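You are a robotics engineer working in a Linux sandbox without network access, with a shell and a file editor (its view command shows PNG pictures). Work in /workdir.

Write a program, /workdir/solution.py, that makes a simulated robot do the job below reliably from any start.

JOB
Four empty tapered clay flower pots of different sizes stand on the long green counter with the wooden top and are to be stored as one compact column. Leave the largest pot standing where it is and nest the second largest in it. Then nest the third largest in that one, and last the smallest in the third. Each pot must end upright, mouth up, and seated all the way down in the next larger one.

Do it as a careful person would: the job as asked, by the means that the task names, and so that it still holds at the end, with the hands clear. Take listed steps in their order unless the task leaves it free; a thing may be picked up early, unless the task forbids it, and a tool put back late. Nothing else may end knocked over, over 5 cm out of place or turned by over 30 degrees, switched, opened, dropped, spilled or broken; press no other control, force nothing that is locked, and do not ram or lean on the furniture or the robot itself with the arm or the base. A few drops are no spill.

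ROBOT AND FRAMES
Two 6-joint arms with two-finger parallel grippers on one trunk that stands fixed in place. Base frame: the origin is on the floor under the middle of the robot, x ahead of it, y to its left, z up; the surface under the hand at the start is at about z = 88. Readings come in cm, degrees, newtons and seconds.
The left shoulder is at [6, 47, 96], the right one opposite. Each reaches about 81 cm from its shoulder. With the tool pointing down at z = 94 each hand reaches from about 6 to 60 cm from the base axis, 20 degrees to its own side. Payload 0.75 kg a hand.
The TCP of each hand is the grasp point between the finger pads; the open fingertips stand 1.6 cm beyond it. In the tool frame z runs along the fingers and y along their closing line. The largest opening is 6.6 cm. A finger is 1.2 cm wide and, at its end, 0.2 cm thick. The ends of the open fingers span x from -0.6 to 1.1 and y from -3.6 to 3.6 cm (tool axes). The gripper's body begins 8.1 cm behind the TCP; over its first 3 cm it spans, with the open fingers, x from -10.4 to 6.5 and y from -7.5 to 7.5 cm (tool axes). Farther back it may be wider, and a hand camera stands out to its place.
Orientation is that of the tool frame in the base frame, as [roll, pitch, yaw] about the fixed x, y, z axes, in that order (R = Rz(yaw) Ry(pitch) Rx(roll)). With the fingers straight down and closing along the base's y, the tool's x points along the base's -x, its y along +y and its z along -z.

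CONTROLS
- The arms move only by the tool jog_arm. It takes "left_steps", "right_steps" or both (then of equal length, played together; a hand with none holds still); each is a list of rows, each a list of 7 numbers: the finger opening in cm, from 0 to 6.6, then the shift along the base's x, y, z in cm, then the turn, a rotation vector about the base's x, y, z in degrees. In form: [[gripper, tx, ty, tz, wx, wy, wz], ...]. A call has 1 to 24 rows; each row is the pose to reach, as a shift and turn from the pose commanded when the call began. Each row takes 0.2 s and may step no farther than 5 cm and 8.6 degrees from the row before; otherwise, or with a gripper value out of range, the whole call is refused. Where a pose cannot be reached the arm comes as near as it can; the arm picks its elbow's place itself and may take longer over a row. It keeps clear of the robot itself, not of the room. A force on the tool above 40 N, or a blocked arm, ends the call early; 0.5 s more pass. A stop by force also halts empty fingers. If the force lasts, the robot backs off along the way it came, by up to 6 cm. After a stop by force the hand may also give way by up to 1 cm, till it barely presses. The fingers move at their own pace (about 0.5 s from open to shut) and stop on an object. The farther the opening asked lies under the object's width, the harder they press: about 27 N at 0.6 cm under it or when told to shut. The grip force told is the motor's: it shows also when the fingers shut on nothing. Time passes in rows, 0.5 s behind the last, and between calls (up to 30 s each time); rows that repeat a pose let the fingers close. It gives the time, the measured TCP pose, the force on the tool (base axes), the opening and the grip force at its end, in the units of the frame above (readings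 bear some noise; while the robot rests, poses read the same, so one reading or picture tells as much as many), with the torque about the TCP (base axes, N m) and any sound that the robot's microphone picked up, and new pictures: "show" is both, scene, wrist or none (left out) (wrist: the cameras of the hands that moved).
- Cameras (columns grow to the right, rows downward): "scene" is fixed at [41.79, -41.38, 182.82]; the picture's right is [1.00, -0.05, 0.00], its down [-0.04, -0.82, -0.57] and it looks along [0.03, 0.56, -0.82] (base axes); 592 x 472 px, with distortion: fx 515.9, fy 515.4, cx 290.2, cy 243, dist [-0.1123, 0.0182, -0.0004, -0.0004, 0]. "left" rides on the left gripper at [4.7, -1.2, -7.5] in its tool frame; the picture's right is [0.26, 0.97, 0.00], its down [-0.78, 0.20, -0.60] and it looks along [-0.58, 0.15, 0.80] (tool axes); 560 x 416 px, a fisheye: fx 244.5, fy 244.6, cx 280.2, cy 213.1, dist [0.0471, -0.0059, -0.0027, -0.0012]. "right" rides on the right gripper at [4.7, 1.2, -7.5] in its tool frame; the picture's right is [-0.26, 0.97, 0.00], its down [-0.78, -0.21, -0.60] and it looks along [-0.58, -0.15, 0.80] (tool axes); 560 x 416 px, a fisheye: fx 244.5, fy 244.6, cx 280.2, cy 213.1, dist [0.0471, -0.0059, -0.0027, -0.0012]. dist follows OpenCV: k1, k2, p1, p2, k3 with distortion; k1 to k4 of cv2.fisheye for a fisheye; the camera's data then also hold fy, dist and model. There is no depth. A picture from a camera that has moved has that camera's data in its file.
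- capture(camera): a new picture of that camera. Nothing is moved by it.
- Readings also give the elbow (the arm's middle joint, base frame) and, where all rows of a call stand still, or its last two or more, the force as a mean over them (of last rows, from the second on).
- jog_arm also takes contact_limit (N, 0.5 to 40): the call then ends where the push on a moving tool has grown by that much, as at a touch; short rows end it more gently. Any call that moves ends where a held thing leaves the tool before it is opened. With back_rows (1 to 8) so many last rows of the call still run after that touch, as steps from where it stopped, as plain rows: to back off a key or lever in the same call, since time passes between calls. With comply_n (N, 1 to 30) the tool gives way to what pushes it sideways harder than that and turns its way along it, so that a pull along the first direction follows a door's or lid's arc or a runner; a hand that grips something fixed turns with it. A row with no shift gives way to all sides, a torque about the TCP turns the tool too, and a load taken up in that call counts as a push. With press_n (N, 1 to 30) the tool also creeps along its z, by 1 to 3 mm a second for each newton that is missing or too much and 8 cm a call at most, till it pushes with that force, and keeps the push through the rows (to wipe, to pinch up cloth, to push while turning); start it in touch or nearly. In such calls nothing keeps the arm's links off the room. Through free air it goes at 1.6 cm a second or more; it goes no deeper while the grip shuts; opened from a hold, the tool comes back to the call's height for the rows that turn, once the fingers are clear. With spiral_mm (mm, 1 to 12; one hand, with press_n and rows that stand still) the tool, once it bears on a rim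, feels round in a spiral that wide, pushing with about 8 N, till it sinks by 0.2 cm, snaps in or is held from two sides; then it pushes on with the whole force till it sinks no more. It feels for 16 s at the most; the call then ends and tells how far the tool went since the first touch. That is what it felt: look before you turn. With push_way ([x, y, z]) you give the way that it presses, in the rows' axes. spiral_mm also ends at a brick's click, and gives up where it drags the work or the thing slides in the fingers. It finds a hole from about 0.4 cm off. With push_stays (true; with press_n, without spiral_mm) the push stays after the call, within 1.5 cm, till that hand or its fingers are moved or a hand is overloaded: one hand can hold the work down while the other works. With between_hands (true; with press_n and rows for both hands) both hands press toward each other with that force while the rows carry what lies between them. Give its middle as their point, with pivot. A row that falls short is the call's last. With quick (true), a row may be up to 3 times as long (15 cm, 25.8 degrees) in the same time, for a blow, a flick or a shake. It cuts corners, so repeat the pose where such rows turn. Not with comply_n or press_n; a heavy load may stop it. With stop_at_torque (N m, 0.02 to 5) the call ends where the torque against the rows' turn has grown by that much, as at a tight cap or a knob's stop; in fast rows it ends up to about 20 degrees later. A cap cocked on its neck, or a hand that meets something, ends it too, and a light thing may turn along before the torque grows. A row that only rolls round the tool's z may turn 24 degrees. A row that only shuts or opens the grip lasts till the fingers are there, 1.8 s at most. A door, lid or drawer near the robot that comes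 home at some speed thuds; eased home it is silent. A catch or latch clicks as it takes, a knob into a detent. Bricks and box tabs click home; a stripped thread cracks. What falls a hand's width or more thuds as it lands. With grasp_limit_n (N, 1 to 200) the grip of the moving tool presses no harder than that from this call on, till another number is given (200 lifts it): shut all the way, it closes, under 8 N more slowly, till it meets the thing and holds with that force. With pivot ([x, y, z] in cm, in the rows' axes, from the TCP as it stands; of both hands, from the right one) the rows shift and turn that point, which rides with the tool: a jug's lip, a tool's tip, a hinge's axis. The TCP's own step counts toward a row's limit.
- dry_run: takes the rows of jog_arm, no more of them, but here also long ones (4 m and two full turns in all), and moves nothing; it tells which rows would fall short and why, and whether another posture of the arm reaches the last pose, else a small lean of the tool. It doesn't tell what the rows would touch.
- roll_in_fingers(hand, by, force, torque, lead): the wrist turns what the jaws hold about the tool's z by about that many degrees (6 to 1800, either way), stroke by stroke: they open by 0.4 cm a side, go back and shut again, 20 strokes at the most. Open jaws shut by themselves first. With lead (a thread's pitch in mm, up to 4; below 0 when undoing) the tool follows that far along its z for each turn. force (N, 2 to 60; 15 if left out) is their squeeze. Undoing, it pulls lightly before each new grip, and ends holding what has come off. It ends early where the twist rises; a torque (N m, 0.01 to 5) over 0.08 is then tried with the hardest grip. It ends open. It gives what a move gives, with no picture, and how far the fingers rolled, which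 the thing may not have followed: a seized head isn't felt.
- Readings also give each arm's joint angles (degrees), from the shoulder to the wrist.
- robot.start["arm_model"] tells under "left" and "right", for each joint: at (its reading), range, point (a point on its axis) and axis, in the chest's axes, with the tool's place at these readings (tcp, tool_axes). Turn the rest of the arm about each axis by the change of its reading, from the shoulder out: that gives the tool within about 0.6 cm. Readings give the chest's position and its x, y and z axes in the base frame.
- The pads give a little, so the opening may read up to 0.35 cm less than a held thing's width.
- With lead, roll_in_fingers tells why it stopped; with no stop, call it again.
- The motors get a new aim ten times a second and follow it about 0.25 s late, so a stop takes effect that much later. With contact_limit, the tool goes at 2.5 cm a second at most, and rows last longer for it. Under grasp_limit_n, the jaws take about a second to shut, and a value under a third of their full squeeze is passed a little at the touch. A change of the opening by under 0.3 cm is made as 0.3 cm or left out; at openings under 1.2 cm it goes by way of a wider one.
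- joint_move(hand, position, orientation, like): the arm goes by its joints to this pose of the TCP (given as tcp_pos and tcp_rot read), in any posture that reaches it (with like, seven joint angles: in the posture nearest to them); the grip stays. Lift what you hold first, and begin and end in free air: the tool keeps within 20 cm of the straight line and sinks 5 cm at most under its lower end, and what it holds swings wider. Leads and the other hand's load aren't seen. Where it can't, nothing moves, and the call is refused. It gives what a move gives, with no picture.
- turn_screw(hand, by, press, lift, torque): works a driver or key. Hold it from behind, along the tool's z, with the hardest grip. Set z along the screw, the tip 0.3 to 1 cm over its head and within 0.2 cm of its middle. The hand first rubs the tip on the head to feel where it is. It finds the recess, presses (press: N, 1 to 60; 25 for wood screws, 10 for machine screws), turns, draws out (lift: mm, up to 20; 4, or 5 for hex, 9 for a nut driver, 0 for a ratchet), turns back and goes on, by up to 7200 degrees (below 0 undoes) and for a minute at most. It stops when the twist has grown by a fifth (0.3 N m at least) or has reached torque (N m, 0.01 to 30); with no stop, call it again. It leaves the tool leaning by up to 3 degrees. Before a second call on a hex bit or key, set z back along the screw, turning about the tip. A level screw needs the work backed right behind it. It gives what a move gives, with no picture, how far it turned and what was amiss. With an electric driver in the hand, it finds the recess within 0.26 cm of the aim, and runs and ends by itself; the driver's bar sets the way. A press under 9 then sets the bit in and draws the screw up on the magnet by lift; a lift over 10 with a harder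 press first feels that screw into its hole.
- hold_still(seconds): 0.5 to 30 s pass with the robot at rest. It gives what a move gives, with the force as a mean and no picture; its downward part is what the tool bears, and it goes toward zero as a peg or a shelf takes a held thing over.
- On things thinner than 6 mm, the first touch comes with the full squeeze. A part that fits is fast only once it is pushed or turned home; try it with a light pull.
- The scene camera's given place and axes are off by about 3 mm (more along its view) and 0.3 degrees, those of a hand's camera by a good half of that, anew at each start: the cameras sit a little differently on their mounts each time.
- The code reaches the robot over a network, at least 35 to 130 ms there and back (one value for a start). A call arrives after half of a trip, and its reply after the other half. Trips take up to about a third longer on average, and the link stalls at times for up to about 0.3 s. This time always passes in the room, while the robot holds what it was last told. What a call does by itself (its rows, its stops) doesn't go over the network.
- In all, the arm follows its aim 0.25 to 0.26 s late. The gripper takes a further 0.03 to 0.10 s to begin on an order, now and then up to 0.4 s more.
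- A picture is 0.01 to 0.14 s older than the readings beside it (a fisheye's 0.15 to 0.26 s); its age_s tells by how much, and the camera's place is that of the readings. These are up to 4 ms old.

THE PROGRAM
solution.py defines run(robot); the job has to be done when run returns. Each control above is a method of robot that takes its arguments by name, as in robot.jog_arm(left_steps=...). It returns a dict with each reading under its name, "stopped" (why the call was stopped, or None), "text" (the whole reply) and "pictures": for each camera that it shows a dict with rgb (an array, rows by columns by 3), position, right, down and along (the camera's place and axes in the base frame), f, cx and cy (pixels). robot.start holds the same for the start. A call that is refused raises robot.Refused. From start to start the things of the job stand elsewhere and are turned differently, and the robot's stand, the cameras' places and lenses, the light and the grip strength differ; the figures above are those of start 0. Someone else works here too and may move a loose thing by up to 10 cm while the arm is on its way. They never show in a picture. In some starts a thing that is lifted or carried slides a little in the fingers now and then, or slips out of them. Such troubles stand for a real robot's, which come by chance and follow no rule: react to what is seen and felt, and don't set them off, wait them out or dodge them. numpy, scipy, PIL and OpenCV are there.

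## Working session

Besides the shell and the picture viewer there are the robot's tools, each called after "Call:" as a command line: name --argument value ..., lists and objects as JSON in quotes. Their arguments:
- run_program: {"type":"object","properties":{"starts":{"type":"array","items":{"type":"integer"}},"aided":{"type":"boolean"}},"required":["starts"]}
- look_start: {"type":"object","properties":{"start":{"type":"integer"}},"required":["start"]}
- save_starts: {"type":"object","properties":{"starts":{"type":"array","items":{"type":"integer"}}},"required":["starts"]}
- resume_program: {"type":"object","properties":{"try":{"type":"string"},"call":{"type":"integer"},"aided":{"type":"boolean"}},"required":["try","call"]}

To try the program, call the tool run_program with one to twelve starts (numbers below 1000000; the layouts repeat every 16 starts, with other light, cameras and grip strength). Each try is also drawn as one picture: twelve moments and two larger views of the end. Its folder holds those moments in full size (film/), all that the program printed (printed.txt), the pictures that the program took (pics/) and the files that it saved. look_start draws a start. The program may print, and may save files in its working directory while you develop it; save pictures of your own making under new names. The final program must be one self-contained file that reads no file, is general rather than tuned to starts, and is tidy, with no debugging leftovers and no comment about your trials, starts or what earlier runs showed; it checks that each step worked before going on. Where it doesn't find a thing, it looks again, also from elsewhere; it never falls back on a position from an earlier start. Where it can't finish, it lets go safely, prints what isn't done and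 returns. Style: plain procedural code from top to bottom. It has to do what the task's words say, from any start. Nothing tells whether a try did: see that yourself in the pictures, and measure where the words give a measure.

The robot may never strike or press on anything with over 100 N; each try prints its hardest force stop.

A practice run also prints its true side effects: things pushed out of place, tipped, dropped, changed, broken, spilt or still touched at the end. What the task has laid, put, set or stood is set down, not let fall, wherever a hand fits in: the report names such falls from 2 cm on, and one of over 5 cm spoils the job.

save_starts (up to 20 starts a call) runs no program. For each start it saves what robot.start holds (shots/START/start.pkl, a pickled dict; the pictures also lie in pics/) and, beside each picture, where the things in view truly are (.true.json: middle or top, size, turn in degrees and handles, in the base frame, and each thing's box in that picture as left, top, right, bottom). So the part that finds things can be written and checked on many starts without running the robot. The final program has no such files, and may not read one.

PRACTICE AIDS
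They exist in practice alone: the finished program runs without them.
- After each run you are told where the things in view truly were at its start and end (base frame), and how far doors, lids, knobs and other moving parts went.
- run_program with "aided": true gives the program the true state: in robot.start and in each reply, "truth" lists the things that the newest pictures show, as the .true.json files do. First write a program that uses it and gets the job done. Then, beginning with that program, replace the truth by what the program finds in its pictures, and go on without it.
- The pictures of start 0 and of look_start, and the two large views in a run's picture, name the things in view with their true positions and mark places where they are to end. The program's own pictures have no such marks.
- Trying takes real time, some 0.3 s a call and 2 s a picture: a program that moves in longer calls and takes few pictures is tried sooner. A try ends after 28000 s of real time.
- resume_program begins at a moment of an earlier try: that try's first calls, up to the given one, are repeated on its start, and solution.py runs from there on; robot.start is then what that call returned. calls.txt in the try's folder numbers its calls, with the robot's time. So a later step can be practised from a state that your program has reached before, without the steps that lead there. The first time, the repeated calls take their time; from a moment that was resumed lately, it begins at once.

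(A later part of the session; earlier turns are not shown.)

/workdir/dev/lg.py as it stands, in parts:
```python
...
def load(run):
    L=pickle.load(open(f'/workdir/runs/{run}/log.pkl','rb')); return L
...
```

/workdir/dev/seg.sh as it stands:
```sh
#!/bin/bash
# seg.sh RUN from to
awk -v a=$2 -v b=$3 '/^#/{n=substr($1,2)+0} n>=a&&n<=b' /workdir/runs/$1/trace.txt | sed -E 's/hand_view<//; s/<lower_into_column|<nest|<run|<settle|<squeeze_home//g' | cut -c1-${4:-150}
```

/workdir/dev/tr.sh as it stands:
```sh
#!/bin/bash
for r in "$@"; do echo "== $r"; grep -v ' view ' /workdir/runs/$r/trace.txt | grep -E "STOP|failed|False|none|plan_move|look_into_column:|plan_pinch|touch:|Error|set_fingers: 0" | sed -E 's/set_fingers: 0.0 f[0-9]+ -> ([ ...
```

Call:
run_program --starts '[0,1,2,3,4,5,6,7,9,10,11,13]' --aided true

```text
start 0: the program ran to its end; ended at 92 s after 57 calls; force stops 0; side effects: clay pot tipped; picture: runs/044_start0/film.png
truly, at the start (base frame, cm): clay pot middle [38.8, 6.1, 92.0], turned 137.0 degrees; clay pot top [58.9, 3.8, 88.5], turned 113.0 degrees; clay pot middle [67.5, -15.3, 91.1], turned -100.0 degrees; clay pot top [38.8, 6.1, 88.5], turned 137.0 degrees; clay pot middle [43.6, -11.6, 90.7], turned -49.0 degrees; clay pot top [67.5, -15.3, 88.5], turned -100.0 degrees; batter jug middle [41.9, 54.8, 93.0], turned 30.0 degrees; coffee mill crank middle [70.5, -18.8, 109.5], turned to 0.0 degrees (shut 0.0, open 360.0); clay pot middle [58.9, 3.8, 92.9], turned 113.0 degrees
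truly, at the end (base frame, cm): clay pot middle [38.8, 6.1, 92.0], turned 137.0 degrees; clay pot top [58.9, 3.8, 88.5], turned 113.0 degrees; clay pot middle [67.5, -15.3, 91.1], turned -100.0 degrees; clay pot top [38.8, 6.1, 88.5], turned 137.0 degrees; clay pot middle [48.9, -4.1, 90.7], turned 153.0 degrees; clay pot top [67.5, -15.3, 88.5], turned -100.0 degrees; clay pot middle [58.9, 3.8, 92.9], turned 113.0 degrees; Bougies drawer middle [54.2, -20.0, 75.6], slid to 0.0 (shut 0.0, open 40.9); coffee mill crank middle [70.5, -18.8, 109.5], turned to 0.0 degrees (shut 0.0, open 360.0); batter jug middle [41.9, 54.8, 93.0], turned 30.0 degrees; grounds glass middle [78.2, -19.9, 92.3], turned -90.0 degrees; Moules drawer middle [54.1, -20.0, 63.7], slid to 0.0 (shut 0.0, open 40.9)
truly, parts that move: coffee mill crank turns from 0 (shut) to 360 (open) degrees: 0 at the start, 0 to 0 on the way, 0 at the end; Bougies drawer slides from 0 (shut) to 409 (open) mm: 0 at the start, 0 to 0 on the way, 0 at the end; kettle lid turns from 0 (shut) to 82 (open) degrees: -0 at the start, -0 to -0 on the way, -0 at the end; Moules drawer slides from 0 (shut) to 409 (open) mm: 0 at the start, 0 to 0 on the way, 0 at the end
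is None or t['tilt']>20 else '-'; print(txt,r,end='; '); _p('HARNESS result',r)
      ~~~~~~~^^^^^^
  File "solution.py", line 1396, in recover
    move=plan_move(state,size)
  File "solution.py", line 1461, in _w
    o=g(*a,**k); m=show(o,*a,**k)
  File "solution.py", line 889, in plan_move
    pot, goal = state["pots"][size], in_column(state, size)
                                     ~~~~~~~~~^^^^^^^^^^^^^
  File "solution.py", line 787, in in_column
    rim = state["rims"][SIZES[SIZES.index(size) - 1]] + PINCH_DEPTH[size]
          ~~~~~~~~~~~~~^^^^^^^^^^^^^^^^^^^^^^^^^^^^^^
KeyError: 7.0

start 1: the program ran to its end; ended at 73 s after 49 calls; force stops 0; side effects: clay pot tipped; picture: runs/044_start1/film.png
truly, at the start (base frame, cm): clay pot middle [29.2, -0.5, 92.0], turned 57.0 degrees; clay pot top [50.3, -6.0, 88.5], turned 122.0 degrees; clay pot middle [55.9, -26.6, 91.1], turned -19.0 degrees; clay pot top [29.2, -0.5, 88.5], turned 57.0 degrees; clay pot middle [36.6, -26.7, 90.7], turned 53.0 degrees; clay pot top [55.9, -26.6, 88.5], turned -19.0 degrees; batter jug middle [36.9, 39.8, 93.0], turned 30.0 degrees; waffle iron lid middle [47.8, 67.0, 98.0], turned to -0.0 degrees (shut 0.0, open 105.0); coffee mill crank middle [65.5, -33.8, 109.5], turned to 0.0 degrees (shut 0.0, open 360.0); waffle iron middle [49.5, 67.0, 92.7], turned -90.0 degrees; clay pot middle [50.3, -6.0, 92.9], turned 122.0 degrees; cream jug middle [62.6, 32.6, 94.0], turned 10.0 degrees
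truly, at the end (base frame, cm): 
truly, parts that move: waffle iron lid turns from 0 (shut) to 105 (open) degrees: -0 at the start, -0 to -0 on the way, -0 at the end; coffee mill crank turns from 0 (shut) to 360 (open) degrees: 0 at the start, 0 to 0 on the way, 0 at the end; Bougies drawer slides from 0 (shut) to 409 (open) mm: 0 at the start, 0 to 0 on the way, 0 at the end; kettle lid turns from 0 (shut) to 82 (open) degrees: -0 at the start, -0 to -0 on the way, -0 at the end
is None or t['tilt']>20 else '-'; print(txt,r,end='; '); _p('HARNESS result',r)
      ~~~~~~~^^^^^^
  File "solution.py", line 1396, in recover
    move=plan_move(state,size)
  File "solution.py", line 1461, in _w
    o=g(*a,**k); m=show(o,*a,**k)
  File "solution.py", line 889, in plan_move
    pot, goal = state["pots"][size], in_column(state, size)
                                     ~~~~~~~~~^^^^^^^^^^^^^
  File "solution.py", line 787, in in_column
    rim = state["rims"][SIZES[SIZES.index(size) - 1]] + PINCH_DEPTH[size]
          ~~~~~~~~~~~~~^^^^^^^^^^^^^^^^^^^^^^^^^^^^^^
KeyError: 9.0

start 2: the program ran to its end; ended at 310 s after 161 calls; force stops 0; side effects: none; picture: runs/044_start2/film.png
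truly, at the start (base frame, cm): clay pot middle [34.2, 8.9, 92.0], turned 96.0 degrees; clay pot middle [65.6, -35.4, 91.1], turned -61.0 degrees; clay pot top [34.2, 8.9, 88.5], turned 96.0 degrees; clay pot middle [47.5, -32.4, 90.7], turned 107.0 degrees; clay pot top [65.6, -35.4, 88.5], turned -61.0 degrees; batter jug middle [41.9, 39.8, 93.0], turned 30.0 degrees; waffle iron lid middle [52.8, 67.0, 98.0], turned to -0.0 degrees (shut 0.0, open 105.0); clay pot middle [53.8, -7.7, 92.9], turned 18.0 degrees; waffle iron middle [54.5, 67.0, 92.7], turned -90.0 degrees
truly, at the end (base frame, cm): clay pot middle [39.0, -9.6, 92.0], turned -80.0 degrees; clay pot middle [65.6, -35.4, 91.1], turned -61.0 degrees; clay pot top [39.0, -9.6, 88.5], turned -80.0 degrees; clay pot middle [47.5, -32.4, 90.7], turned 107.0 degrees; clay pot top [65.6, -35.4, 88.5], turned -61.0 degrees; clay pot middle [53.8, -7.7, 92.9], turned 18.0 degrees; batter jug middle [41.9, 39.8, 93.0], turned 30.0 degrees; waffle iron lid middle [52.8, 67.0, 98.0], turned to -0.0 degrees (shut 0.0, open 105.0); Bougies drawer middle [54.2, -35.0, 75.6], slid to 0.0 (shut 0.0, open 40.9); coffee mill crank middle [70.6, -33.8, 109.5], turned to 0.0 degrees (shut 0.0, open 360.0); waffle iron switch middle [43.3, 73.0, 91.2], turned to 0.0 degrees (shut 0.0, open 48.0); grounds glass middle [76.1, -30.0, 92.3], turned -90.0 degrees; waffle iron middle [54.5, 67.0, 92.7], turned -90.0 degrees
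truly, parts that move: waffle iron lid turns from 0 (shut) to 105 (open) degrees: -0 at the start, -0 to -0 on the way, -0 at the end; coffee mill crank turns from 0 (shut) to 360 (open) degrees: 0 at the start, 0 to 0 on the way, 0 at the end; Bougies drawer slides from 0 (shut) to 409 (open) mm: 0 at the start, 0 to 0 on the way, 0 at the end; kettle lid turns from 0 (shut) to 82 (open) degrees: -0 at the start, -0 to -0 on the way, -0 at the end; kettle switch turns from 0 (shut) to 14 (open) degrees: 0 at the start, 0 to 0 on the way, 0 at the end; Bouchons drawer slides from 0 (shut) to 409 (open) mm: 0 at the start, 0 to 0 on the way, 0 at the end; Serviettes drawer slides from 0 (shut) to 409 (open) mm: 0 at the start, 0 to 0 on the way, 0 at the end; Moules drawer slides from 0 (shut) to 409 (open) mm: 0 at the start, 0 to 0 on the way, 0 at the end
invert 9 True t180 at [42. -6.] ok4/99; one=search(state,[LARGEST,size]) and kind(size)
                                          ~~~~^^^^^^
  File "solution.py", line 1381, in fumble
    move=plan_move(state,size)
  File "solution.py", line 1461, in _w
    o=g(*a,**k); m=show(o,*a,**k)
  File "solution.py", line 889, in plan_move
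    pot, goal = state["pots"][size], in_column(state, size)
                                     ~~~~~~~~~^^^^^^^^^^^^^
  File "solution.py", line 787, in in_column
    rim = state["rims"][SIZES[SIZES.index(size) - 1]] + PINCH_DEPTH[size]
          ~~~~~~~~~~~~~^^^^^^^^^^^^^^^^^^^^^^^^^^^^^^
KeyError: 7.0

start 3: the program ran to its end; ended at 188 s after 107 calls; force stops 0; side effects: none; picture: runs/044_start3/film.png
truly, at the start (base frame, cm): clay pot middle [33.1, 22.0, 92.0], turned 67.0 degrees; clay pot middle [58.7, -25.7, 91.1], turned -40.0 degrees; clay pot top [33.1, 22.0, 88.5], turned 67.0 degrees; clay pot middle [32.8, -5.9, 90.7], turned -20.0 degrees; clay pot top [58.7, -25.7, 88.5], turned -40.0 degrees; clay pot middle [48.1, -1.5, 92.9], turned -179.0 degrees; coffee mill crank middle [65.6, -23.8, 109.5], turned to 0.0 degrees (shut 0.0, open 360.0)
truly, at the end (base frame, cm): clay pot middle [33.9, 8.3, 92.0], turned 62.0 degrees; clay pot top [48.1, -1.5, 88.5], turned -179.0 degrees; clay pot middle [58.7, -25.7, 91.1], turned -40.0 degrees; clay pot top [33.9, 8.3, 88.5], turned 62.0 degrees; clay pot middle [32.8, -5.9, 90.7], turned -20.0 degrees; clay pot middle [48.1, -1.5, 92.9], turned -179.0 degrees; kettle lid middle [55.1, -58.5, 109.5], turned to -0.0 degrees (shut 0.0, open 82.0); kettle switch middle [45.4, -63.7, 91.8], turned to 0.0 degrees (shut 0.0, open 14.0); slice of bread middle [32.4, -68.0, 88.7]; kettle middle [55.0, -61.3, 99.4], turned -90.0 degrees; kettle base middle [55.0, -58.2, 89.1], turned -90.0 degrees; batter jug middle [36.9, 49.8, 93.0], turned 30.0 degrees; slice of bread middle [32.4, -83.0, 88.7]; coffee mill crank middle [65.6, -23.8, 109.5], turned to 0.0 degrees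 (shut 0.0, open 360.0)
truly, parts that move: coffee mill crank turns from 0 (shut) to 360 (open) degrees: 0 at the start, 0 to 0 on the way, 0 at the end; waffle iron lid turns from 0 (shut) to 105 (open) degrees: -0 at the start, -0 to -0 on the way, -0 at the end; kettle lid turns from 0 (shut) to 82 (open) degrees: -0 at the start, -0 to -0 on the way, -0 at the end; Bougies drawer slides from 0 (shut) to 409 (open) mm: 0 at the start, 0 to 0 on the way, 0 at the end; Bouchons drawer slides from 0 (shut) to 409 (open) mm: 0 at the start, 0 to 0 on the way, 0 at the end; Serviettes drawer slides from 0 (shut) to 409 (open) mm: 0 at the start, 0 to 0 on the way, 0 at the end; kettle switch turns from 0 (shut) to 14 (open) degrees: 0 at the start, 0 to 0 on the way, 0 at the end
invert 9 True unseen ok2/50; one=search(state,[LARGEST,size]) and kind(size)
                                          ~~~~^^^^^^
  File "solution.py", line 1381, in fumble
    move=plan_move(state,size)
  File "solution.py", line 1461, in _w
    o=g(*a,**k); m=show(o,*a,**k)
  File "solution.py", line 889, in plan_move
    pot, goal = state["pots"][size], in_column(state, size)
                                     ~~~~~~~~~^^^^^^^^^^^^^
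  File "solution.py", line 787, in in_column
    rim = state["rims"][SIZES[SIZES.index(size) - 1]] + PINCH_DEPTH[size]
          ~~~~~~~~~~~~~^^^^^^^^^^^^^^^^^^^^^^^^^^^^^^
KeyError: 7.0

start 4: the program ran to its end; ended at 343 s after 174 calls; force stops 0; side effects: none; picture: runs/044_start4/film.png
truly, at the start (base frame, cm): clay pot middle [33.7, 1.9, 92.0], turned -3.0 degrees; clay pot middle [66.2, -16.6, 91.1], turned -90.0 degrees; clay pot top [33.7, 1.9, 88.5], turned -3.0 degrees; clay pot middle [40.4, -10.9, 90.7], turned 79.0 degrees; clay pot top [66.2, -16.6, 88.5], turned -90.0 degrees; batter jug middle [41.9, 44.8, 93.0], turned 30.0 degrees; clay pot middle [52.5, 0.2, 92.9], turned 113.0 degrees; waffle iron lid middle [52.8, 72.0, 98.0], turned to -0.0 degrees (shut 0.0, open 105.0); waffle iron middle [54.5, 72.0, 92.7], turned -90.0 degrees
truly, at the end (base frame, cm): clay pot middle [38.9, 4.5, 92.0], turned -110.0 degrees; clay pot top [52.6, 0.1, 88.5], turned 112.0 degrees; clay pot middle [66.2, -16.6, 91.1], turned -90.0 degrees; clay pot top [38.9, 4.5, 88.5], turned -110.0 degrees; clay pot middle [40.4, -10.9, 90.7], turned 79.0 degrees; clay pot top [66.2, -16.6, 88.5], turned -90.0 degrees; clay pot middle [52.6, 0.1, 92.9], turned 112.0 degrees; Bouchons drawer middle [54.2, 30.0, 75.6], slid to 0.0 (shut 0.0, open 40.9); kettle lid middle [60.1, -63.5, 109.5], turned to -0.0 degrees (shut 0.0, open 82.0); batter jug middle [41.9, 44.8, 93.0], turned 30.0 degrees; slice of bread middle [37.4, -73.0, 88.7]; kettle switch middle [50.3, -68.7, 91.8], turned to 0.0 degrees (shut 0.0, open 14.0); cream jug middle [67.6, 37.6, 94.0], turned 10.0 degrees; kettle middle [60.0, -66.3, 99.4], turned -90.0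 degrees; kettle base middle [60.0, -63.2, 89.1], turned -90.0 degrees; Serviettes drawer middle [54.1, 30.0, 63.7], slid to 0.0 (shut 0.0, open 40.9)
truly, parts that move: waffle iron lid turns from 0 (shut) to 105 (open) degrees: -0 at the start, -0 to -0 on the way, -0 at the end; coffee mill crank turns from 0 (shut) to 360 (open) degrees: 0 at the start, 0 to 0 on the way, 0 at the end; Bougies drawer slides from 0 (shut) to 409 (open) mm: 0 at the start, 0 to 0 on the way, 0 at the end; kettle lid turns from 0 (shut) to 82 (open) degrees: -0 at the start, -0 to -0 on the way, -0 at the end; Bouchons drawer slides from 0 (shut) to 409 (open) mm: 0 at the start, 0 to 0 on the way, 0 at the end; kettle switch turns from 0 (shut) to 14 (open) degrees: 0 at the start, 0 to 0 on the way, 0 at the end; Serviettes drawer slides from 0 (shut) to 409 (open) mm: 0 at the start, 0 to 0 on the way, 0 at the end; waffle iron switch turns from 0 (shut) to 48 (open) degrees: 0 at the start, 0 to 0 on the way, 0 at the end
invert 9 True t180 at [42.  8.] ok4/110; one=search(state,[LARGEST,size]) and kind(size)
                                          ~~~~^^^^^^
  File "solution.py", line 1381, in fumble
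    move=plan_move(state,size)
  File "solution.py", line 1461, in _w
    o=g(*a,**k); m=show(o,*a,**k)
  File "solution.py", line 889, in plan_move
    pot, goal = state["pots"][size], in_column(state, size)
                                     ~~~~~~~~~^^^^^^^^^^^^^
  File "solution.py", line 787, in in_column
    rim = state["rims"][SIZES[SIZES.index(size) - 1]] + PINCH_DEPTH[size]
          ~~~~~~~~~~~~~^^^^^^^^^^^^^^^^^^^^^^^^^^^^^^
KeyError: 7.0

start 5: the program ran to its end; ended at 250 s after 137 calls; force stops 0; side effects: none; picture: runs/044_start5/film.png
truly, at the start (base frame, cm): clay pot middle [36.6, 15.0, 92.0], turned 40.0 degrees; clay pot middle [57.0, -12.5, 91.1], turned 159.0 degrees; clay pot top [36.6, 15.0, 88.5], turned 40.0 degrees; clay pot middle [38.8, -5.9, 90.7], turned 25.0 degrees; clay pot top [57.0, -12.5, 88.5], turned 159.0 degrees; clay pot middle [54.9, 0.4, 92.9], turned -89.0 degrees
truly, at the end (base frame, cm): clay pot middle [39.2, 5.6, 92.0], turned 15.0 degrees; clay pot top [54.9, 0.4, 88.5], turned -89.0 degrees; clay pot middle [57.0, -12.5, 91.1], turned 159.0 degrees; clay pot top [39.2, 5.6, 88.5], turned 15.0 degrees; clay pot middle [38.8, -5.9, 90.7], turned 25.0 degrees; clay pot middle [54.9, 0.4, 92.9], turned -89.0 degrees; slice of bread middle [37.4, -63.0, 88.7]; kettle lid middle [60.1, -53.5, 109.5], turned to -0.0 degrees (shut 0.0, open 82.0); kettle switch middle [50.4, -58.7, 91.8], turned to 0.0 degrees (shut 0.0, open 14.0); kettle middle [60.0, -56.3, 99.4], turned -90.0 degrees; Bougies drawer middle [54.2, -20.0, 75.6], slid to 0.0 (shut 0.0, open 40.9); slice of bread middle [37.4, -78.0, 88.7]; kettle base middle [60.0, -53.2, 89.1], turned -90.0 degrees; coffee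 mill crank middle [70.6, -18.8, 109.5], turned to 0.0 degrees (shut 0.0, open 360.0)
truly, parts that move: coffee mill crank turns from 0 (shut) to 360 (open) degrees: 0 at the start, 0 to 0 on the way, 0 at the end; kettle lid turns from 0 (shut) to 82 (open) degrees: -0 at the start, -0 to -0 on the way, -0 at the end; Bougies drawer slides from 0 (shut) to 409 (open) mm: 0 at the start, 0 to 0 on the way, 0 at the end; kettle switch turns from 0 (shut) to 14 (open) degrees: 0 at the start, 0 to 0 on the way, 0 at the end; Bouchons drawer slides from 0 (shut) to 409 (open) mm: 0 at the start, 0 to 0 on the way, 0 at the end; Serviettes drawer slides from 0 (shut) to 409 (open) mm: 0 at the start, 0 to 0 on the way, 0 at the end; Moules drawer slides from 0 (shut) to 409 (open) mm: 0 at the start, 0 to 0 on the way, 0 at the end
invert 9 True t180 at [50. 13.] ok3/75; one=search(state,[LARGEST,size]) and kind(size)
                                          ~~~~^^^^^^
  File "solution.py", line 1381, in fumble
    move=plan_move(state,size)
  File "solution.py", line 1461, in _w
    o=g(*a,**k); m=show(o,*a,**k)
  File "solution.py", line 889, in plan_move
    pot, goal = state["pots"][size], in_column(state, size)
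                                     ~~~~~~~~~^^^^^^^^^^^^^
  File "solution.py", line 787, in in_column
    rim = state["rims"][SIZES[SIZES.index(size) - 1]] + PINCH_DEPTH[size]
          ~~~~~~~~~~~~~^^^^^^^^^^^^^^^^^^^^^^^^^^^^^^
KeyError: 7.0

start 6: the program ran to its end; ended at 75 s after 45 calls; force stops 0; side effects: clay pot tipped; picture: runs/044_start6/film.png
truly, at the start (base frame, cm): clay pot middle [33.6, 0.7, 92.0], turned 96.0 degrees; clay pot middle [64.3, -35.3, 91.1], turned -152.0 degrees; clay pot top [33.6, 0.7, 88.5], turned 96.0 degrees; clay pot middle [49.3, -19.8, 90.7], turned 27.0 degrees; clay pot top [64.3, -35.3, 88.5], turned -152.0 degrees; batter jug middle [41.9, 44.8, 93.0], turned 30.0 degrees; waffle iron lid middle [52.8, 72.0, 98.0], turned to -0.0 degrees (shut 0.0, open 105.0); coffee mill crank middle [70.5, -28.8, 109.5], turned to 0.0 degrees (shut 0.0, open 360.0); waffle iron middle [54.5, 72.0, 92.7], turned -90.0 degrees; clay pot middle [59.2, -5.1, 92.9], turned 173.0 degrees
truly, at the end (base frame, cm): clay pot middle [33.6, 0.7, 92.0], turned 96.0 degrees; clay pot top [59.2, -5.1, 88.5], turned 173.0 degrees; clay pot middle [64.3, -35.3, 91.1], turned -152.0 degrees; clay pot top [33.6, 0.7, 88.5], turned 96.0 degrees; clay pot middle [47.6, -8.0, 90.4], turned 14.0 degrees; clay pot top [64.3, -35.3, 88.5], turned -152.0 degrees; batter jug middle [41.9, 44.8, 93.0], turned 30.0 degrees; kettle lid middle [60.1, -63.5, 109.5], turned to -0.0 degrees (shut 0.0, open 82.0); slice of bread middle [37.4, -73.0, 88.7]; kettle switch middle [50.3, -68.7, 91.8], turned to 0.0 degrees (shut 0.0, open 14.0); waffle iron lid middle [52.8, 72.0, 98.0], turned to -0.0 degrees (shut 0.0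, open 105.0); kettle middle [60.0, -66.3, 99.4], turned -90.0 degrees; waffle iron switch middle [43.3, 78.0, 91.2], turned to 0.0 degrees (shut 0.0, open 48.0); kettle base middle [60.0, -63.2, 89.1], turned -90.0 degrees; waffle iron middle [54.5, 72.0, 92.7], turned -90.0 degrees
truly, parts that move: waffle iron lid turns from 0 (shut) to 105 (open) degrees: -0 at the start, -0 to -0 on the way, -0 at the end; coffee mill crank turns from 0 (shut) to 360 (open) degrees: 0 at the start, 0 to 0 on the way, 0 at the end; Bougies drawer slides from 0 (shut) to 409 (open) mm: 0 at the start, 0 to 0 on the way, 0 at the end; kettle lid turns from 0 (shut) to 82 (open) degrees: -0 at the start, -0 to -0 on the way, -0 at the end; Moules drawer slides from 0 (shut) to 409 (open) mm: 0 at the start, 0 to 0 on the way, 0 at the end; Bouchons drawer slides from 0 (shut) to 409 (open) mm: 0 at the start, 0 to 0 on the way, 0 at the end; kettle switch turns from 0 (shut) to 14 (open) degrees: 0 at the start, 0 to 0 on the way, 0 at the end; Serviettes drawer slides from 0 (shut) to 409 (open) mm: 0 at the start, 0 to 0 on the way, 0 at the end
is None or t['tilt']>20 else '-'; print(txt,r,end='; '); _p('HARNESS result',r)
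      ~~~~~~~^^^^^^
  File "solution.py", line 1396, in recover
    move=plan_move(state,size)
  File "solution.py", line 1461, in _w
    o=g(*a,**k); m=show(o,*a,**k)
  File "solution.py", line 889, in plan_move
    pot, goal = state["pots"][size], in_column(state, size)
                                     ~~~~~~~~~^^^^^^^^^^^^^
  File "solution.py", line 787, in in_column
    rim = state["rims"][SIZES[SIZES.index(size) - 1]] + PINCH_DEPTH[size]
          ~~~~~~~~~~~~~^^^^^^^^^^^^^^^^^^^^^^^^^^^^^^
KeyError: 7.0

start 7: the program ran to its end; ended at 104 s after 62 calls; force stops 0; side effects: clay pot tipped; picture: runs/044_start7/film.png
truly, at the start (base frame, cm): clay pot middle [37.6, -3.9, 92.0], turned -115.0 degrees; clay pot top [50.7, -10.3, 88.5], turned 92.0 degrees; clay pot middle [63.9, -33.9, 91.1], turned -96.0 degrees; clay pot top [37.6, -3.9, 88.5], turned -115.0 degrees; clay pot middle [36.1, -21.4, 90.7], turned -45.0 degrees; clay pot top [63.9, -33.9, 88.5], turned -96.0 degrees; batter jug middle [41.9, 39.8, 93.0], turned 30.0 degrees; clay pot middle [50.7, -10.3, 92.9], turned 92.0 degrees; waffle iron lid middle [52.8, 67.0, 98.0], turned to -0.0 degrees (shut 0.0, open 105.0); waffle iron middle [54.5, 67.0, 92.7], turned -90.0 degrees; coffee mill crank middle [70.5, -33.8, 109.5], turned to 0.0 degrees (shut 0.0, open 360.0)
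truly, at the end (base frame, cm): clay pot middle [37.5, -3.6, 92.0], turned -117.0 degrees; clay pot top [50.7, -10.3, 88.5], turned 92.0 degrees; clay pot middle [63.9, -33.9, 91.1], turned -96.0 degrees; clay pot top [37.5, -3.6, 88.5], turned -117.0 degrees; clay pot middle [47.5, -26.0, 90.7], turned 125.0 degrees; clay pot top [63.9, -33.9, 88.5], turned -96.0 degrees; clay pot middle [50.7, -10.3, 92.9], turned 92.0 degrees; batter jug middle [41.9, 39.8, 93.0], turned 30.0 degrees; coffee mill crank middle [70.5, -33.8, 109.5], turned to 0.0 degrees (shut 0.0, open 360.0); grounds glass middle [78.2, -33.1, 92.3], turned -90.0 degrees; Moules drawer middle [54.1, -35.0, 63.7], slid to 0.0 (shut 0.0, open 40.9); waffle iron lid middle [52.8, 67.0, 98.0], turned to -0.0 degrees (shut 0.0, open 105.0); waffle iron middle [54.5, 67.0, 92.7], turned -90.0 degrees
truly, parts that move: waffle iron lid turns from 0 (shut) to 105 (open) degrees: -0 at the start, -0 to -0 on the way, -0 at the end; coffee mill crank turns from 0 (shut) to 360 (open) degrees: 0 at the start, 0 to 0 on the way, 0 at the end; Bougies drawer slides from 0 (shut) to 409 (open) mm: 0 at the start, 0 to 0 on the way, 0 at the end; Moules drawer slides from 0 (shut) to 409 (open) mm: 0 at the start, 0 to 0 on the way, 0 at the end; waffle iron switch turns from 0 (shut) to 48 (open) degrees: 0 at the start, 0 to 0 on the way, 0 at the end; Bouchons drawer slides from 0 (shut) to 409 (open) mm: 0 at the start, 0 to 0 on the way, 0 at the end
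is None or t['tilt']>20 else '-'; print(txt,r,end='; '); _p('HARNESS result',r)
      ~~~~~~~^^^^^^
  File "solution.py", line 1396, in recover
    move=plan_move(state,size)
  File "solution.py", line 1461, in _w
    o=g(*a,**k); m=show(o,*a,**k)
  File "solution.py", line 889, in plan_move
    pot, goal = state["pots"][size], in_column(state, size)
                                     ~~~~~~~~~^^^^^^^^^^^^^
  File "solution.py", line 787, in in_column
    rim = state["rims"][SIZES[SIZES.index(size) - 1]] + PINCH_DEPTH[size]
          ~~~~~~~~~~~~~^^^^^^^^^^^^^^^^^^^^^^^^^^^^^^
KeyError: 7.0

start 9: the program ran to its end; ended at 142 s after 78 calls; force stops 0; side effects: clay pot tipped; picture: runs/044_start9/film.png
truly, at the start (base frame, cm): clay pot middle [28.4, 22.9, 92.0], turned -5.0 degrees; clay pot middle [59.9, -18.3, 91.1], turned 87.0 degrees; clay pot top [28.4, 22.9, 88.5], turned -5.0 degrees; clay pot middle [36.5, -1.6, 90.7], turned 126.0 degrees; clay pot top [59.9, -18.3, 88.5], turned 87.0 degrees; clay pot middle [54.0, 6.4, 92.9], turned -35.0 degrees; coffee mill crank middle [65.5, -13.8, 109.5], turned to 0.0 degrees (shut 0.0, open 360.0)
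truly, at the end (base frame, cm): 
truly, parts that move: coffee mill crank turns from 0 (shut) to 360 (open) degrees: 0 at the start, 0 to 0 on the way, 0 at the end; Bouchons drawer slides from 0 (shut) to 409 (open) mm: 0 at the start, 0 to 0 on the way, 0 at the end; kettle lid turns from 0 (shut) to 82 (open) degrees: -0 at the start, -0 to -0 on the way, -0 at the end; Bougies drawer slides from 0 (shut) to 409 (open) mm: 0 at the start, 0 to 0 on the way, 0 at the end; Moules drawer slides from 0 (shut) to 409 (open) mm: 0 at the start, 0 to 0 on the way, 0 at the end; kettle switch turns from 0 (shut) to 14 (open) degrees: 0 at the start, 0 to 0 on the way, 0 at the end
is None or t['tilt']>20 else '-'; print(txt,r,end='; '); _p('HARNESS result',r)
      ~~~~~~~^^^^^^
  File "solution.py", line 1396, in recover
    move=plan_move(state,size)
  File "solution.py", line 1461, in _w
    o=g(*a,**k); m=show(o,*a,**k)
  File "solution.py", line 889, in plan_move
    pot, goal = state["pots"][size], in_column(state, size)
                                     ~~~~~~~~~^^^^^^^^^^^^^
  File "solution.py", line 787, in in_column
    rim = state["rims"][SIZES[SIZES.index(size) - 1]] + PINCH_DEPTH[size]
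          ~~~~~~~~~~~~~^^^^^^^^^^^^^^^^^^^^^^^^^^^^^^
KeyError: 7.0

start 10: the program ran to its end; ended at 100 s after 70 calls; force stops 0; side effects: none; picture: runs/044_start10/film.png
truly, at the start (base frame, cm): clay pot middle [42.0, 9.2, 92.0], turned -125.0 degrees; clay pot middle [72.7, -15.3, 91.1], turned 154.0 degrees; clay pot top [42.0, 9.2, 88.5], turned -125.0 degrees; clay pot middle [55.8, -15.9, 90.7], turned 131.0 degrees; clay pot top [72.7, -15.3, 88.5], turned 154.0 degrees; clay pot middle [60.0, 5.7, 92.9], turned -175.0 degrees
truly, at the end (base frame, cm): clay pot middle [45.1, 8.0, 92.0], turned 107.0 degrees; clay pot middle [72.7, -15.3, 91.1], turned 154.0 degrees; clay pot top [45.1, 8.0, 88.5], turned 107.0 degrees; clay pot middle [55.8, -15.9, 90.7], turned 131.0 degrees; clay pot top [72.7, -15.3, 88.5], turned 154.0 degrees; clay pot middle [59.9, 5.6, 92.9], turned -173.0 degrees; slice of bread middle [42.4, -58.0, 88.7]; kettle switch middle [55.3, -53.7, 91.8], turned to 0.0 degrees (shut 0.0, open 14.0); kettle lid middle [65.1, -48.5, 109.5], turned to -0.0 degrees (shut 0.0, open 82.0); slice of bread middle [42.4, -73.0, 88.7]; Bougies drawer middle [59.2, -15.0, 75.6], slid to 0.0 (shut 0.0, open 40.9); kettle middle [65.0, -51.3, 99.4], turned -90.0 degrees; coffee mill crank middle [75.5, -13.8, 109.5], turned to 0.0 degrees (shut 0.0, open 360.0); kettle base middle [65.0, -48.2, 89.1], turned -90.0 degrees
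truly, parts that move: kettle lid turns from 0 (shut) to 82 (open) degrees: -0 at the start, -0 to -0 on the way, -0 at the end; coffee mill crank turns from 0 (shut) to 360 (open) degrees: 0 at the start, 0 to 0 on the way, 0 at the end; kettle switch turns from 0 (shut) to 14 (open) degrees: 0 at the start, 0 to 0 on the way, 0 at the end; Bougies drawer slides from 0 (shut) to 409 (open) mm: 0 at the start, 0 to 0 on the way, 0 at the end; Moules drawer slides from 0 (shut) to 409 (open) mm: 0 at the start, 0 to 0 on the way, 0 at the end; Bouchons drawer slides from 0 (shut) to 409 (open) mm: 0 at the start, 0 to 0 on the way, 0 at the end; Serviettes drawer slides from 0 (shut) to 409 (open) mm: 0 at the start, 0 to 0 on the way, 0 at the end
invert 7 False t0 at [ 73. -15.] -; fumble 9 True t78 at [56. 16.] ok1/25; one=search(state,[LARGEST,size]) and kind(size)
                                          ~~~~^^^^^^
  File "solution.py", line 1381, in fumble
    move=plan_move(state,size)
  File "solution.py", line 1461, in _w
    o=g(*a,**k); m=show(o,*a,**k)
  File "solution.py", line 889, in plan_move
    pot, goal = state["pots"][size], in_column(state, size)
                                     ~~~~~~~~~^^^^^^^^^^^^^
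  File "solution.py", line 787, in in_column
    rim = state["rims"][SIZES[SIZES.index(size) - 1]] + PINCH_DEPTH[size]
          ~~~~~~~~~~~~~^^^^^^^^^^^^^^^^^^^^^^^^^^^^^^
KeyError: 7.0

start 11: the program ran to its end; ended at 112 s after 67 calls; force stops 0; side effects: none; picture: runs/044_start11/film.png
truly, at the start (base frame, cm): clay pot middle [34.3, 8.6, 92.0], turned 1.0 degrees; clay pot middle [55.6, -20.2, 91.1], turned 134.0 degrees; clay pot top [34.3, 8.6, 88.5], turned 1.0 degrees; clay pot middle [35.7, -8.3, 90.7], turned 39.0 degrees; clay pot top [55.6, -20.2, 88.5], turned 134.0 degrees; batter jug middle [41.9, 54.8, 93.0], turned 30.0 degrees; clay pot middle [52.9, 2.9, 92.9], turned 11.0 degrees; coffee mill crank middle [70.6, -18.8, 109.5], turned to 0.0 degrees (shut 0.0, open 360.0)
truly, at the end (base frame, cm): clay pot middle [40.1, 10.4, 92.0], turned 25.0 degrees; clay pot top [52.9, 2.9, 88.5], turned 11.0 degrees; clay pot middle [55.6, -20.2, 91.1], turned 134.0 degrees; clay pot top [40.1, 10.4, 88.5], turned 25.0 degrees; clay pot middle [35.7, -8.3, 90.7], turned 39.0 degrees; clay pot top [55.6, -20.2, 88.5], turned 134.0 degrees; clay pot middle [52.9, 2.9, 92.9], turned 11.0 degrees; slice of bread middle [37.4, -63.0, 88.7]; kettle lid middle [60.1, -53.5, 109.5], turned to -0.0 degrees (shut 0.0, open 82.0); kettle switch middle [50.4, -58.7, 91.8], turned to 0.0 degrees (shut 0.0, open 14.0); kettle middle [60.0, -56.3, 99.4], turned -90.0 degrees; Bouchons drawer middle [54.2, 40.0, 75.6], slid to 0.0 (shut 0.0, open 40.9); kettle base middle [60.0, -53.2, 89.1], turned -90.0 degrees; slice of bread middle [37.4, -78.0, 88.7]; batter jug middle [41.9, 54.8, 93.0], turned 30.0 degrees; cream jug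 middle [67.6, 47.6, 94.0], turned 10.0 degrees
truly, parts that move: coffee mill crank turns from 0 (shut) to 360 (open) degrees: 0 at the start, 0 to 0 on the way, 0 at the end; kettle lid turns from 0 (shut) to 82 (open) degrees: -0 at the start, -0 to -0 on the way, -0 at the end; Bougies drawer slides from 0 (shut) to 409 (open) mm: 0 at the start, 0 to 0 on the way, 0 at the end; kettle switch turns from 0 (shut) to 14 (open) degrees: 0 at the start, 0 to 0 on the way, 0 at the end; Bouchons drawer slides from 0 (shut) to 409 (open) mm: 0 at the start, 0 to 0 on the way, 0 at the end
invert 9 False t78 at [36.  7.] ok1/30; one=search(state,[LARGEST,size]) and kind(size)
                                          ~~~~^^^^^^
  File "solution.py", line 1381, in fumble
    move=plan_move(state,size)
  File "solution.py", line 1461, in _w
    o=g(*a,**k); m=show(o,*a,**k)
  File "solution.py", line 889, in plan_move
    pot, goal = state["pots"][size], in_column(state, size)
                                     ~~~~~~~~~^^^^^^^^^^^^^
  File "solution.py", line 787, in in_column
    rim = state["rims"][SIZES[SIZES.index(size) - 1]] + PINCH_DEPTH[size]
          ~~~~~~~~~~~~~^^^^^^^^^^^^^^^^^^^^^^^^^^^^^^
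KeyError: 9.0

start 13: the program ran to its end; ended at 127 s after 65 calls; force stops 0; side effects: clay pot tipped; picture: runs/044_start13/film.png
truly, at the start (base frame, cm): clay pot middle [29.4, 4.8, 92.0], turned 1.0 degrees; clay pot middle [56.4, -30.0, 91.1], turned 97.0 degrees; clay pot top [29.4, 4.8, 88.5], turned 1.0 degrees; clay pot middle [39.9, -38.2, 90.7], turned -70.0 degrees; clay pot top [56.4, -30.0, 88.5], turned 97.0 degrees; waffle iron lid middle [47.8, 57.0, 98.0], turned to -0.0 degrees (shut 0.0, open 105.0); batter jug middle [36.9, 29.8, 93.0], turned 30.0 degrees; clay pot middle [48.3, -14.5, 92.9], turned 15.0 degrees; waffle iron middle [49.5, 57.0, 92.7], turned -90.0 degrees; coffee mill crank middle [65.5, -43.8, 109.5], turned to 0.0 degrees (shut 0.0, open 360.0)
truly, at the end (base frame, cm): clay pot middle [29.4, 4.8, 92.0], turned 1.0 degrees; clay pot top [48.3, -14.5, 88.5], turned 15.0 degrees; clay pot middle [56.4, -30.0, 91.1], turned 97.0 degrees; clay pot middle [37.5, -11.4, 90.7], turned -39.0 degrees; clay pot top [56.4, -30.0, 88.5], turned 97.0 degrees; clay pot middle [48.3, -14.5, 92.9], turned 15.0 degrees; coffee mill crank middle [65.5, -43.8, 109.5], turned to 0.0 degrees (shut 0.0, open 360.0); batter jug middle [36.9, 29.8, 93.0], turned 30.0 degrees; kettle lid middle [55.1, -78.5, 109.5], turned to -0.0 degrees (shut 0.0, open 82.0); Bougies drawer middle [49.2, -45.0, 75.6], slid to 0.0 (shut 0.0, open 40.9); cream jug middle [62.6, 22.6, 94.0], turned 10.0 degrees; Serviettes drawer middle [49.1, 15.0, 63.7], slid to 0.0 (shut 0.0, open 40.9); grounds glass middle [69.1, -40.0, 92.3], turned -90.0 degrees
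truly, parts that move: waffle iron lid turns from 0 (shut) to 105 (open) degrees: -0 at the start, -0 to -0 on the way, -0 at the end; coffee mill crank turns from 0 (shut) to 360 (open) degrees: 0 at the start, 0 to 0 on the way, 0 at the end; Bougies drawer slides from 0 (shut) to 409 (open) mm: 0 at the start, 0 to 0 on the way, 0 at the end; Bouchons drawer slides from 0 (shut) to 409 (open) mm: 0 at the start, 0 to 0 on the way, 0 at the end; kettle lid turns from 0 (shut) to 82 (open) degrees: -0 at the start, -0 to -0 on the way, -0 at the end; Serviettes drawer slides from 0 (shut) to 409 (open) mm: 0 at the start, 0 to 0 on the way, 0 at the end
is None or t['tilt']>20 else '-'; print(txt,r,end='; '); _p('HARNESS result',r)
      ~~~~~~~^^^^^^
  File "solution.py", line 1396, in recover
    move=plan_move(state,size)
  File "solution.py", line 1461, in _w
    o=g(*a,**k); m=show(o,*a,**k)
  File "solution.py", line 889, in plan_move
    pot, goal = state["pots"][size], in_column(state, size)
                                     ~~~~~~~~~^^^^^^^^^^^^^
  File "solution.py", line 787, in in_column
    rim = state["rims"][SIZES[SIZES.index(size) - 1]] + PINCH_DEPTH[size]
          ~~~~~~~~~~~~~^^^^^^^^^^^^^^^^^^^^^^^^^^^^^^
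KeyError: 7.0
```

```bash
cd /workdir; sed -i 's/plan_move|look_into_column:/plan_move|HARNESS|look_into_column:/' dev/tr.sh; dev/tr.sh 044_start2 044_start4 044_start5 044_start3 044_start11 044_start9 044_start1 044_start6| grep -v -E "^ +File|Error|pick: False|pinch: False" | cut -c1-125
```

```text
== 044_start2
HARNESS lay 9.0 8
w0.41@-60 
#31 touch: miss [-0.1 0.2 0.2] F [-11 5 -2] set_down<step<invert
HARNESS invert 9.0 26.45107856169614
w6.19@41 
#56 touch: miss [0.1 -0.3 1.9] F [8 -8 12] set_down<step<invert
HARNESS invert 9 True t180 at [42. -6.]
#62 plan_move: 9.0 right t120 s-0 o6.6 c26 h-18>79 nest False goal [36.3 -9.2 92.5]
w5.96@162 
#82 STOP stopped in row 9 (right hand): the held thing left the tool; the commanded pose is now the measured one | stopped in
#82 reach: failed miss [0.0 7.6 11.4] travel<carry<set_down
#82 travel: failed
#85 follow: False
#90 plan_move: 9.0 right t120 s-0 o6.6 c26 h-18>71 nest False goal [36.3 -7.2 92.5]
w5.8@162 
#117 touch: miss [0.2 0.1 0.8] F [-8 -3 0] set_down<step<recover
#119 plan_move: 9.0 right t18- s-1 o3.0 c7 h-109>-72 nest False goal [39.1 -6.0 96.1]
#131 sight: False
#131 adjust: False
#136 plan_move: 9.0 right t12- s1 o3.0 c7 h-129>-150 nest False goal [39.1 -10.0 96.1]
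w0.41@-105 
#155 touch: miss [-0.2 -0.1 0.3] F [9 9 2] set_down<step<recover
HARNESS result ok4/99
    move=plan_move(state,size)
== 044_start4
HARNESS lay 9.0 8
w0.42@-66 
#23 touch: miss [0.1 -0.1 0.6] F [3 -0 1] set_down<step<invert
HARNESS invert 9.0 25.494336499524834
#32 close_in: False
HARNESS invert 9.0 30.990117629401347
w5.84@57 
#58 touch: miss [-0.0 -0.1 0.1] F [-1 -2 -3] set_down<step<invert
HARNESS invert 9 True t180 at [42.  8.]
#64 plan_move: 9.0 left t120 s-0 o6.6 c25 h24>-109 nest False goal [38.3 9.2 92.5]
#65 STOP None | chest axes: [[1.0, 0.0, 0.0], [0.0, 1.0, 0.0], [0.0, 0.0, 1.0]] drive<drive<reach
#65 reach: failed miss [10.4 36.5 -7.4] travel<park<pinch
#65 travel: failed
w5.74@-156 
#79 STOP stopped in row 10 (left hand): the held thing left the tool; the commanded pose is now the measured one | stopped in
#79 reach: failed miss [-2.7 -7.8 8.1] travel<carry<set_down
#79 travel: failed
#82 follow: False
#100 plan_move: 9.0 left t18- s1 o3.0 c8 h105>66 nest False goal [39.1 6.0 96.1]
w0.0@59 w0.0@60 
#131 plan_move: 9.0 left t12- s-1 o3.0 c7 h129>150 nest False goal [39.1 6.0 96.1]
w0.42@158 
#146 STOP stopped in row 11 (left hand): the held thing left the tool; the commanded pose is now the measured one | stopped i
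#146 reach: failed miss [-0.7 -1.5 2.3] travel<carry<set_down
#146 travel: failed
#149 follow: False
#150 plan_move: 9.0 left t42- s-1 o3.0 c12 h143>144 nest False goal [39.1 6.0 96.1]
w0.42@118 
#167 STOP stopped in row 4 (left hand): the held thing left the tool; the commanded pose is now the measured one | stopped in
#167 reach: failed miss [-0.1 -0.1 0.4] set_down<step<recover
#168 touch: miss [0.4 0.1 0.7] F [1 3 4] set_down<step<recover
HARNESS result ok4/110
    move=plan_move(state,size)
== 044_start5
HARNESS lay 9.0 7
w0.68@-54 
#28 touch: miss [0.2 -0.1 1.8] F [6 -2 15] set_down<step<invert
#29 STOP None | chest axes: [[1.0, 0.0, 0.0], [0.0, 1.0, 0.0], [0.0, 0.0, 1.0]] set_fingers<let_go<set_down
HARNESS invert 9.0 25.586260335911643
#35 close_in: False
HARNESS invert 9.0 26.775872437677062
w5.86@58 
#56 touch: miss [0.1 0.0 1.6] F [-4 2 8] set_down<step<invert
HARNESS invert 9 True t180 at [50. 13.]
#66 plan_move: 9.0 left t120 s-0 o6.6 c26 h-108>19 nest False goal [43.8 14.8 92.5]
w5.7@72 
#87 touch: miss [0.0 0.1 0.0] F [-4 9 -5] set_down<step<recover
#89 plan_move: 9.0 left t12- s-1 o3.0 c6 h-179>-144 nest False goal [39.0 6.0 96.1]
#105 sight: False
#105 adjust: False
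#111 plan_move: 9.0 left t12- s1 o3.0 c8 h126>108 nest False goal [39.0 6.0 96.1]
w0.7@53 
#131 touch: miss [-0.0 -0.2 0.6] F [3 -6 4] set_down<step<recover
HARNESS result ok3/75
    move=plan_move(state,size)
== 044_start3
HARNESS lay 9.0 7
w0.41@-48 
#23 touch: miss [0.1 -0.2 0.7] F [0 -0 3] set_down<step<invert
HARNESS invert 9.0 25.695977419475813
#30 close_in: False
HARNESS invert 9.0 33.09792440136461
w5.78@26 
#51 touch: miss [0.1 -0.0 0.9] F [-9 5 0] set_down<step<invert
HARNESS invert 9 True unseen
#57 plan_move: 9.0 left t120 s-0 o6.6 c26 h-114>45 nest False goal [40.8 16.8 92.5]
w5.71@66 
#78 touch: miss [-0.0 0.1 -0.1] F [-2 6 -6] set_down<step<recover
#80 plan_move: 9.0 left t12- s-1 o3.0 c6 h-79>-114 nest False goal [34.0 8.0 96.1]
w0.95@-121 
#101 touch: miss [-0.1 -0.0 0.1] F [1 -2 -2] set_down<step<recover
HARNESS result ok2/50
    move=plan_move(state,size)
== 044_start11
HARNESS lay 9.0 7
w0.68@-48 
#30 STOP stopped in row 18 (left hand): the held thing left the tool; the commanded pose is now the measured one | stopped in
#30 reach: failed miss [0.1 -0.0 0.5] travel<carry<set_down
#30 travel: failed
#33 follow: False
HARNESS invert 9 False t78 at [36.  7.]
#40 plan_move: 9.0 left t24- s-1 o3.0 c9 h140>150 nest False goal [39.8 10.0 96.1]
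w0.75@-173 
#61 touch: miss [0.2 -0.0 1.0] F [5 -4 8] set_down<step<recover
HARNESS result ok1/30
    move=plan_move(state,size)
== 044_start9
HARNESS lay 6.0 9
w0.47@54 
#30 touch: miss [0.0 0.1 1.1] F [-2 -6 5] set_down<step<invert
HARNESS invert 6.0 27.848681676967388
w4.64@122 
#54 touch: miss [0.1 -0.1 0.7] F [-1 -1 2] set_down<step<invert
HARNESS invert 6 True unseen
    r=recover(size) if t is None or t['tilt']>20 else '-'; print(txt,r,end='; '); _p('HARNESS result',r)
    move=plan_move(state,size)
== 044_start1
HARNESS lay 7.0 12
w0.74@18 
#22 touch: miss [-0.1 0.0 0.2] F [-8 -4 -2] set_down<step<invert
HARNESS invert 7.0 30.73711676189616
w5.12@-5 
#42 touch: miss [-0.0 -0.1 0.5] F [0 -1 0] set_down<step<invert
HARNESS invert 7 True unseen
    r=recover(size) if t is None or t['tilt']>20 else '-'; print(txt,r,end='; '); _p('HARNESS result',r)
    move=plan_move(state,size)
== 044_start6
HARNESS lay 6.0 11
w0.7@36 
#23 touch: miss [0.0 -0.1 -0.0] F [9 5 -4] set_down<step<invert
HARNESS invert 6.0 42.29236465502869
#32 close_in: False
HARNESS invert 6.0 128.32010557969812
HARNESS invert 6 False t78 at [48. -8.]
    r=recover(size) if t is None or t['tilt']>20 else '-'; print(txt,r,end='; '); _p('HARNESS result',r)
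    move=plan_move(state,size)
```

```bash
cd /workdir && f(){ dev/seg.sh $1 $2 $3 175 | sed -E 's/ 11:\[[^ ]* [^ ]* [^ ]*//; s/ [76]:\[[^ ]* [^ ]* [^ ]*//g'; echo; }; f 044_start2 119 133; f 044_start5 89 106; f 044_start4 100 126; python - <<'E'
import pickle
L=pickle.load(open('/workdir/runs/044_start4/log.pkl','rb'))
for e in L:
    if e[0]=='call' and e[1] in (60,64,65,66): print(e[1],e[4]['right_joint angles'],e[4]['right_tcp_pos'],[l for l in e[4]['text'].split('\n') if 'out of reach' in l])
E
```

```text
#119 plan_move: 9.0 right t18- s-1 o3.0 c7 h-109>-72 nest False goal [39.1 -6.0 96.1]
#125 view 210 close_in<pinch tcp [26.8 -4.2 97.5] open 3.0  9:[38.3 -10.8 91.6]t78y-102
     fit 9 sight<close_in<pinch at [35.88 -10.34 91.71] d [-0.71 -3.31 -0.77] ax [-34.7 41.6] m 0.78 n 69 0.2s
#129 view 218 close_in<pinch tcp [29.4 -9.8 92.5] open 3.0  9:[38.3 -10.8 91.6]t78y-102
     fit 9 sight<close_in<pinch at [36.29 -9.92 91.86] d [0.41 0.42 0.16] ax [-34.7 44.6] m 0.72 n 58 0.2s
#130 close_in: True
#131 view 222 adjust<pinch tcp [32.5 -12.1 91.2] open 3.0  9:[38.3 -10.8 91.6]t78y-102
     fit 9 sight<adjust<pinch at [35.94 -9.85 92.16] d [-0.35 0.07 0.29] ax [-41.6 37.4] m 0.77 n 64 0.2s
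#131 sight: False
#131 adjust: False
#132 pinch: False
#132 pick: False
#133 view 226 scene_view<search<recover   9:[38.3 -10.8 91.6]t78y-102
#133 find_pots: -32.3]1.16 11:[54.0 -7.5]1.03

#89 plan_move: 9.0 left t12- s-1 o3.0 c6 h-179>-144 nest False goal [39.0 6.0 96.1]
#95 view 155 close_in<pinch tcp [47.0 24.5 97.6] open 3.0  9:[41.3 10.7 91.6]t78y-23
     fit 9 sight<close_in<pinch at [45.28 13.10 94.53] d [1.48 -1.79 2.05] ax [41.1 39.2] m 0.96 n 68 0.1s
#97 view 159 close_in<pinch tcp [45.4 19.4 95.4] open 3.0  9:[41.3 10.7 91.6]t78y-23
     fit 9 sight<close_in<pinch at [45.30 13.54 94.06] d [0.02 0.43 -0.47] ax [40.3 40.0] m 0.97 n 94 0.1s
#98 close_in: True
#99 view 163 adjust<pinch tcp [42.8 17.1 94.0] open 3.0  9:[41.3 10.7 91.6]t78y-23
     fit 9 sight<adjust<pinch at [45.08 13.45 93.79] d [-0.22 -0.09 -0.27] ax [38.5 40.2] m 0.86 n 70 0.1s
#101 view 167 adjust<pinch tcp [42.6 17.1 93.8] open 3.0  9:[41.3 10.7 91.6]t78y-23
     fit 9 sight<adjust<pinch at [44.96 13.26 93.73] d [-0.12 -0.19 -0.06] ax [37.3 40.8] m 0.80 n 65 0.1s
#103 view 171 adjust<pinch tcp [42.3 16.9 93.6] open 3.0  9:[41.3 10.7 91.6]t78y-23
     fit 9 sight<adjust<pinch at [44.68 13.12 93.64] d [-0.28 -0.14 -0.09] ax [30.5 44.9] m 0.71 n 61 0.2s
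#105 view 175 adjust<pinch tcp [41.6 16.2 93.6] open 3.0  9:[41.3 10.7 91.6]t78y-23
     fit 9 sight<adjust<pinch at [45.02 13.48 93.73] d [0.34 0.36 0.09] ax [38.9 39.1] m 0.78 n 57 0.2s
#105 sight: False
#105 adjust: False
#106 pinch: False
#106 pick: False

#100 view 162 look_from<search tcp [30.0 14.9 118.3] open 6.58  9:[48.1 8.0 91.6]t78y-56
#100 find_pots: 9L-139:[48.8 8.8]0.78
#100 plan_move: 9.0 left t18- s1 o3.0 c8 h105>66 nest False goal [39.1 6.0 96.1]
#105 view 169 close_in<pinch tcp [35.9 4.0 97.1] open 2.97  9:[48.1 8.0 91.6]t78y-56
     fit 9 sight<close_in<pinch at [45.89 5.97 92.57] d [0.05 -0.25 0.09] ax [-37.0 -38.6] m 0.70 n 63 0.2s
#107 view 173 close_in<pinch tcp [39.3 6.1 93.2] open 2.97  9:[48.1 8.0 91.6]t78y-56
     fit 9 sight<close_in<pinch at [45.40 5.77 92.74] d [-0.49 -0.20 0.17] ax [-34.2 -40.2] m 0.72 n 60 0.2s
#109 close_in: True
#110 view 179 adjust<pinch tcp [41.4 7.8 92.1] open 2.97  9:[48.1 8.0 91.6]t78y-56
     fit 9 sight<adjust<pinch at [45.37 5.66 92.74] d [-0.02 -0.11 0.00] ax [-34.9 -38.3] m 0.78 n 63 0.2s
#111 set_fingers: 0.0 f200 -> 0.0 lean [0.5 -0.8 -0.1] az 59
#113 view 183 adjust<pinch tcp [41.4 7.8 92.1] open 3.01  9:[47.9 8.1 91.6]t78y-60
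     fit 9 sight<adjust<pinch at [45.04 5.70 92.76] d [-0.33 0.04 0.02] ax [-33.0 -40.8] m 0.76 n 63 0.2s
#116 view 189 adjust<pinch tcp [41.1 7.6 92.3] open 3.01  9:[47.9 8.1 91.6]t78y-60
     fit 9 sight<adjust<pinch at [45.12 5.77 92.80] d [0.07 0.07 0.04] ax [-30.7 -40.9] m 0.76 n 62 0.2s
#117 set_fingers: 0.0 f200 -> 0.0 lean [0.5 -0.8 -0.1] az 60
#119 pinch: False
#119 pick: False
#120 view 195 scene_view<search<recover   9:[47.9 8.1 91.6]t78y-60
#120 find_pots:
#123 view 200 scene_view<search<recover   9:[47.9 8.1 91.6]t78y-60
#123 find_pots:
#126 view 204 look_from<search tcp [30.1 -24.9 117.6] open 6.61  9:[47.9 8.1 91.6]t78y-60
#126 find_pots:

60 [72.8, 39.1, 0.0, 63.8, -69.3, 57.2, -87.2] [39.33, 7.58, 100.59] []
65 [53.6, -3.6, 0.0, 109.6, -33.1, 23.8, -174.9] [38.38, -10.47, 106.57] ['right hand out of reach, approached as far as the arm can: row 13 (row 13: joint 6 at its end (1 is at the shoulder); short by 0.9 cm and 3.0 degrees)']
66 [53.6, -3.7, 0.0, 109.6, -32.9, 23.9, -175.0] [38.36, -10.48, 106.57] []
```

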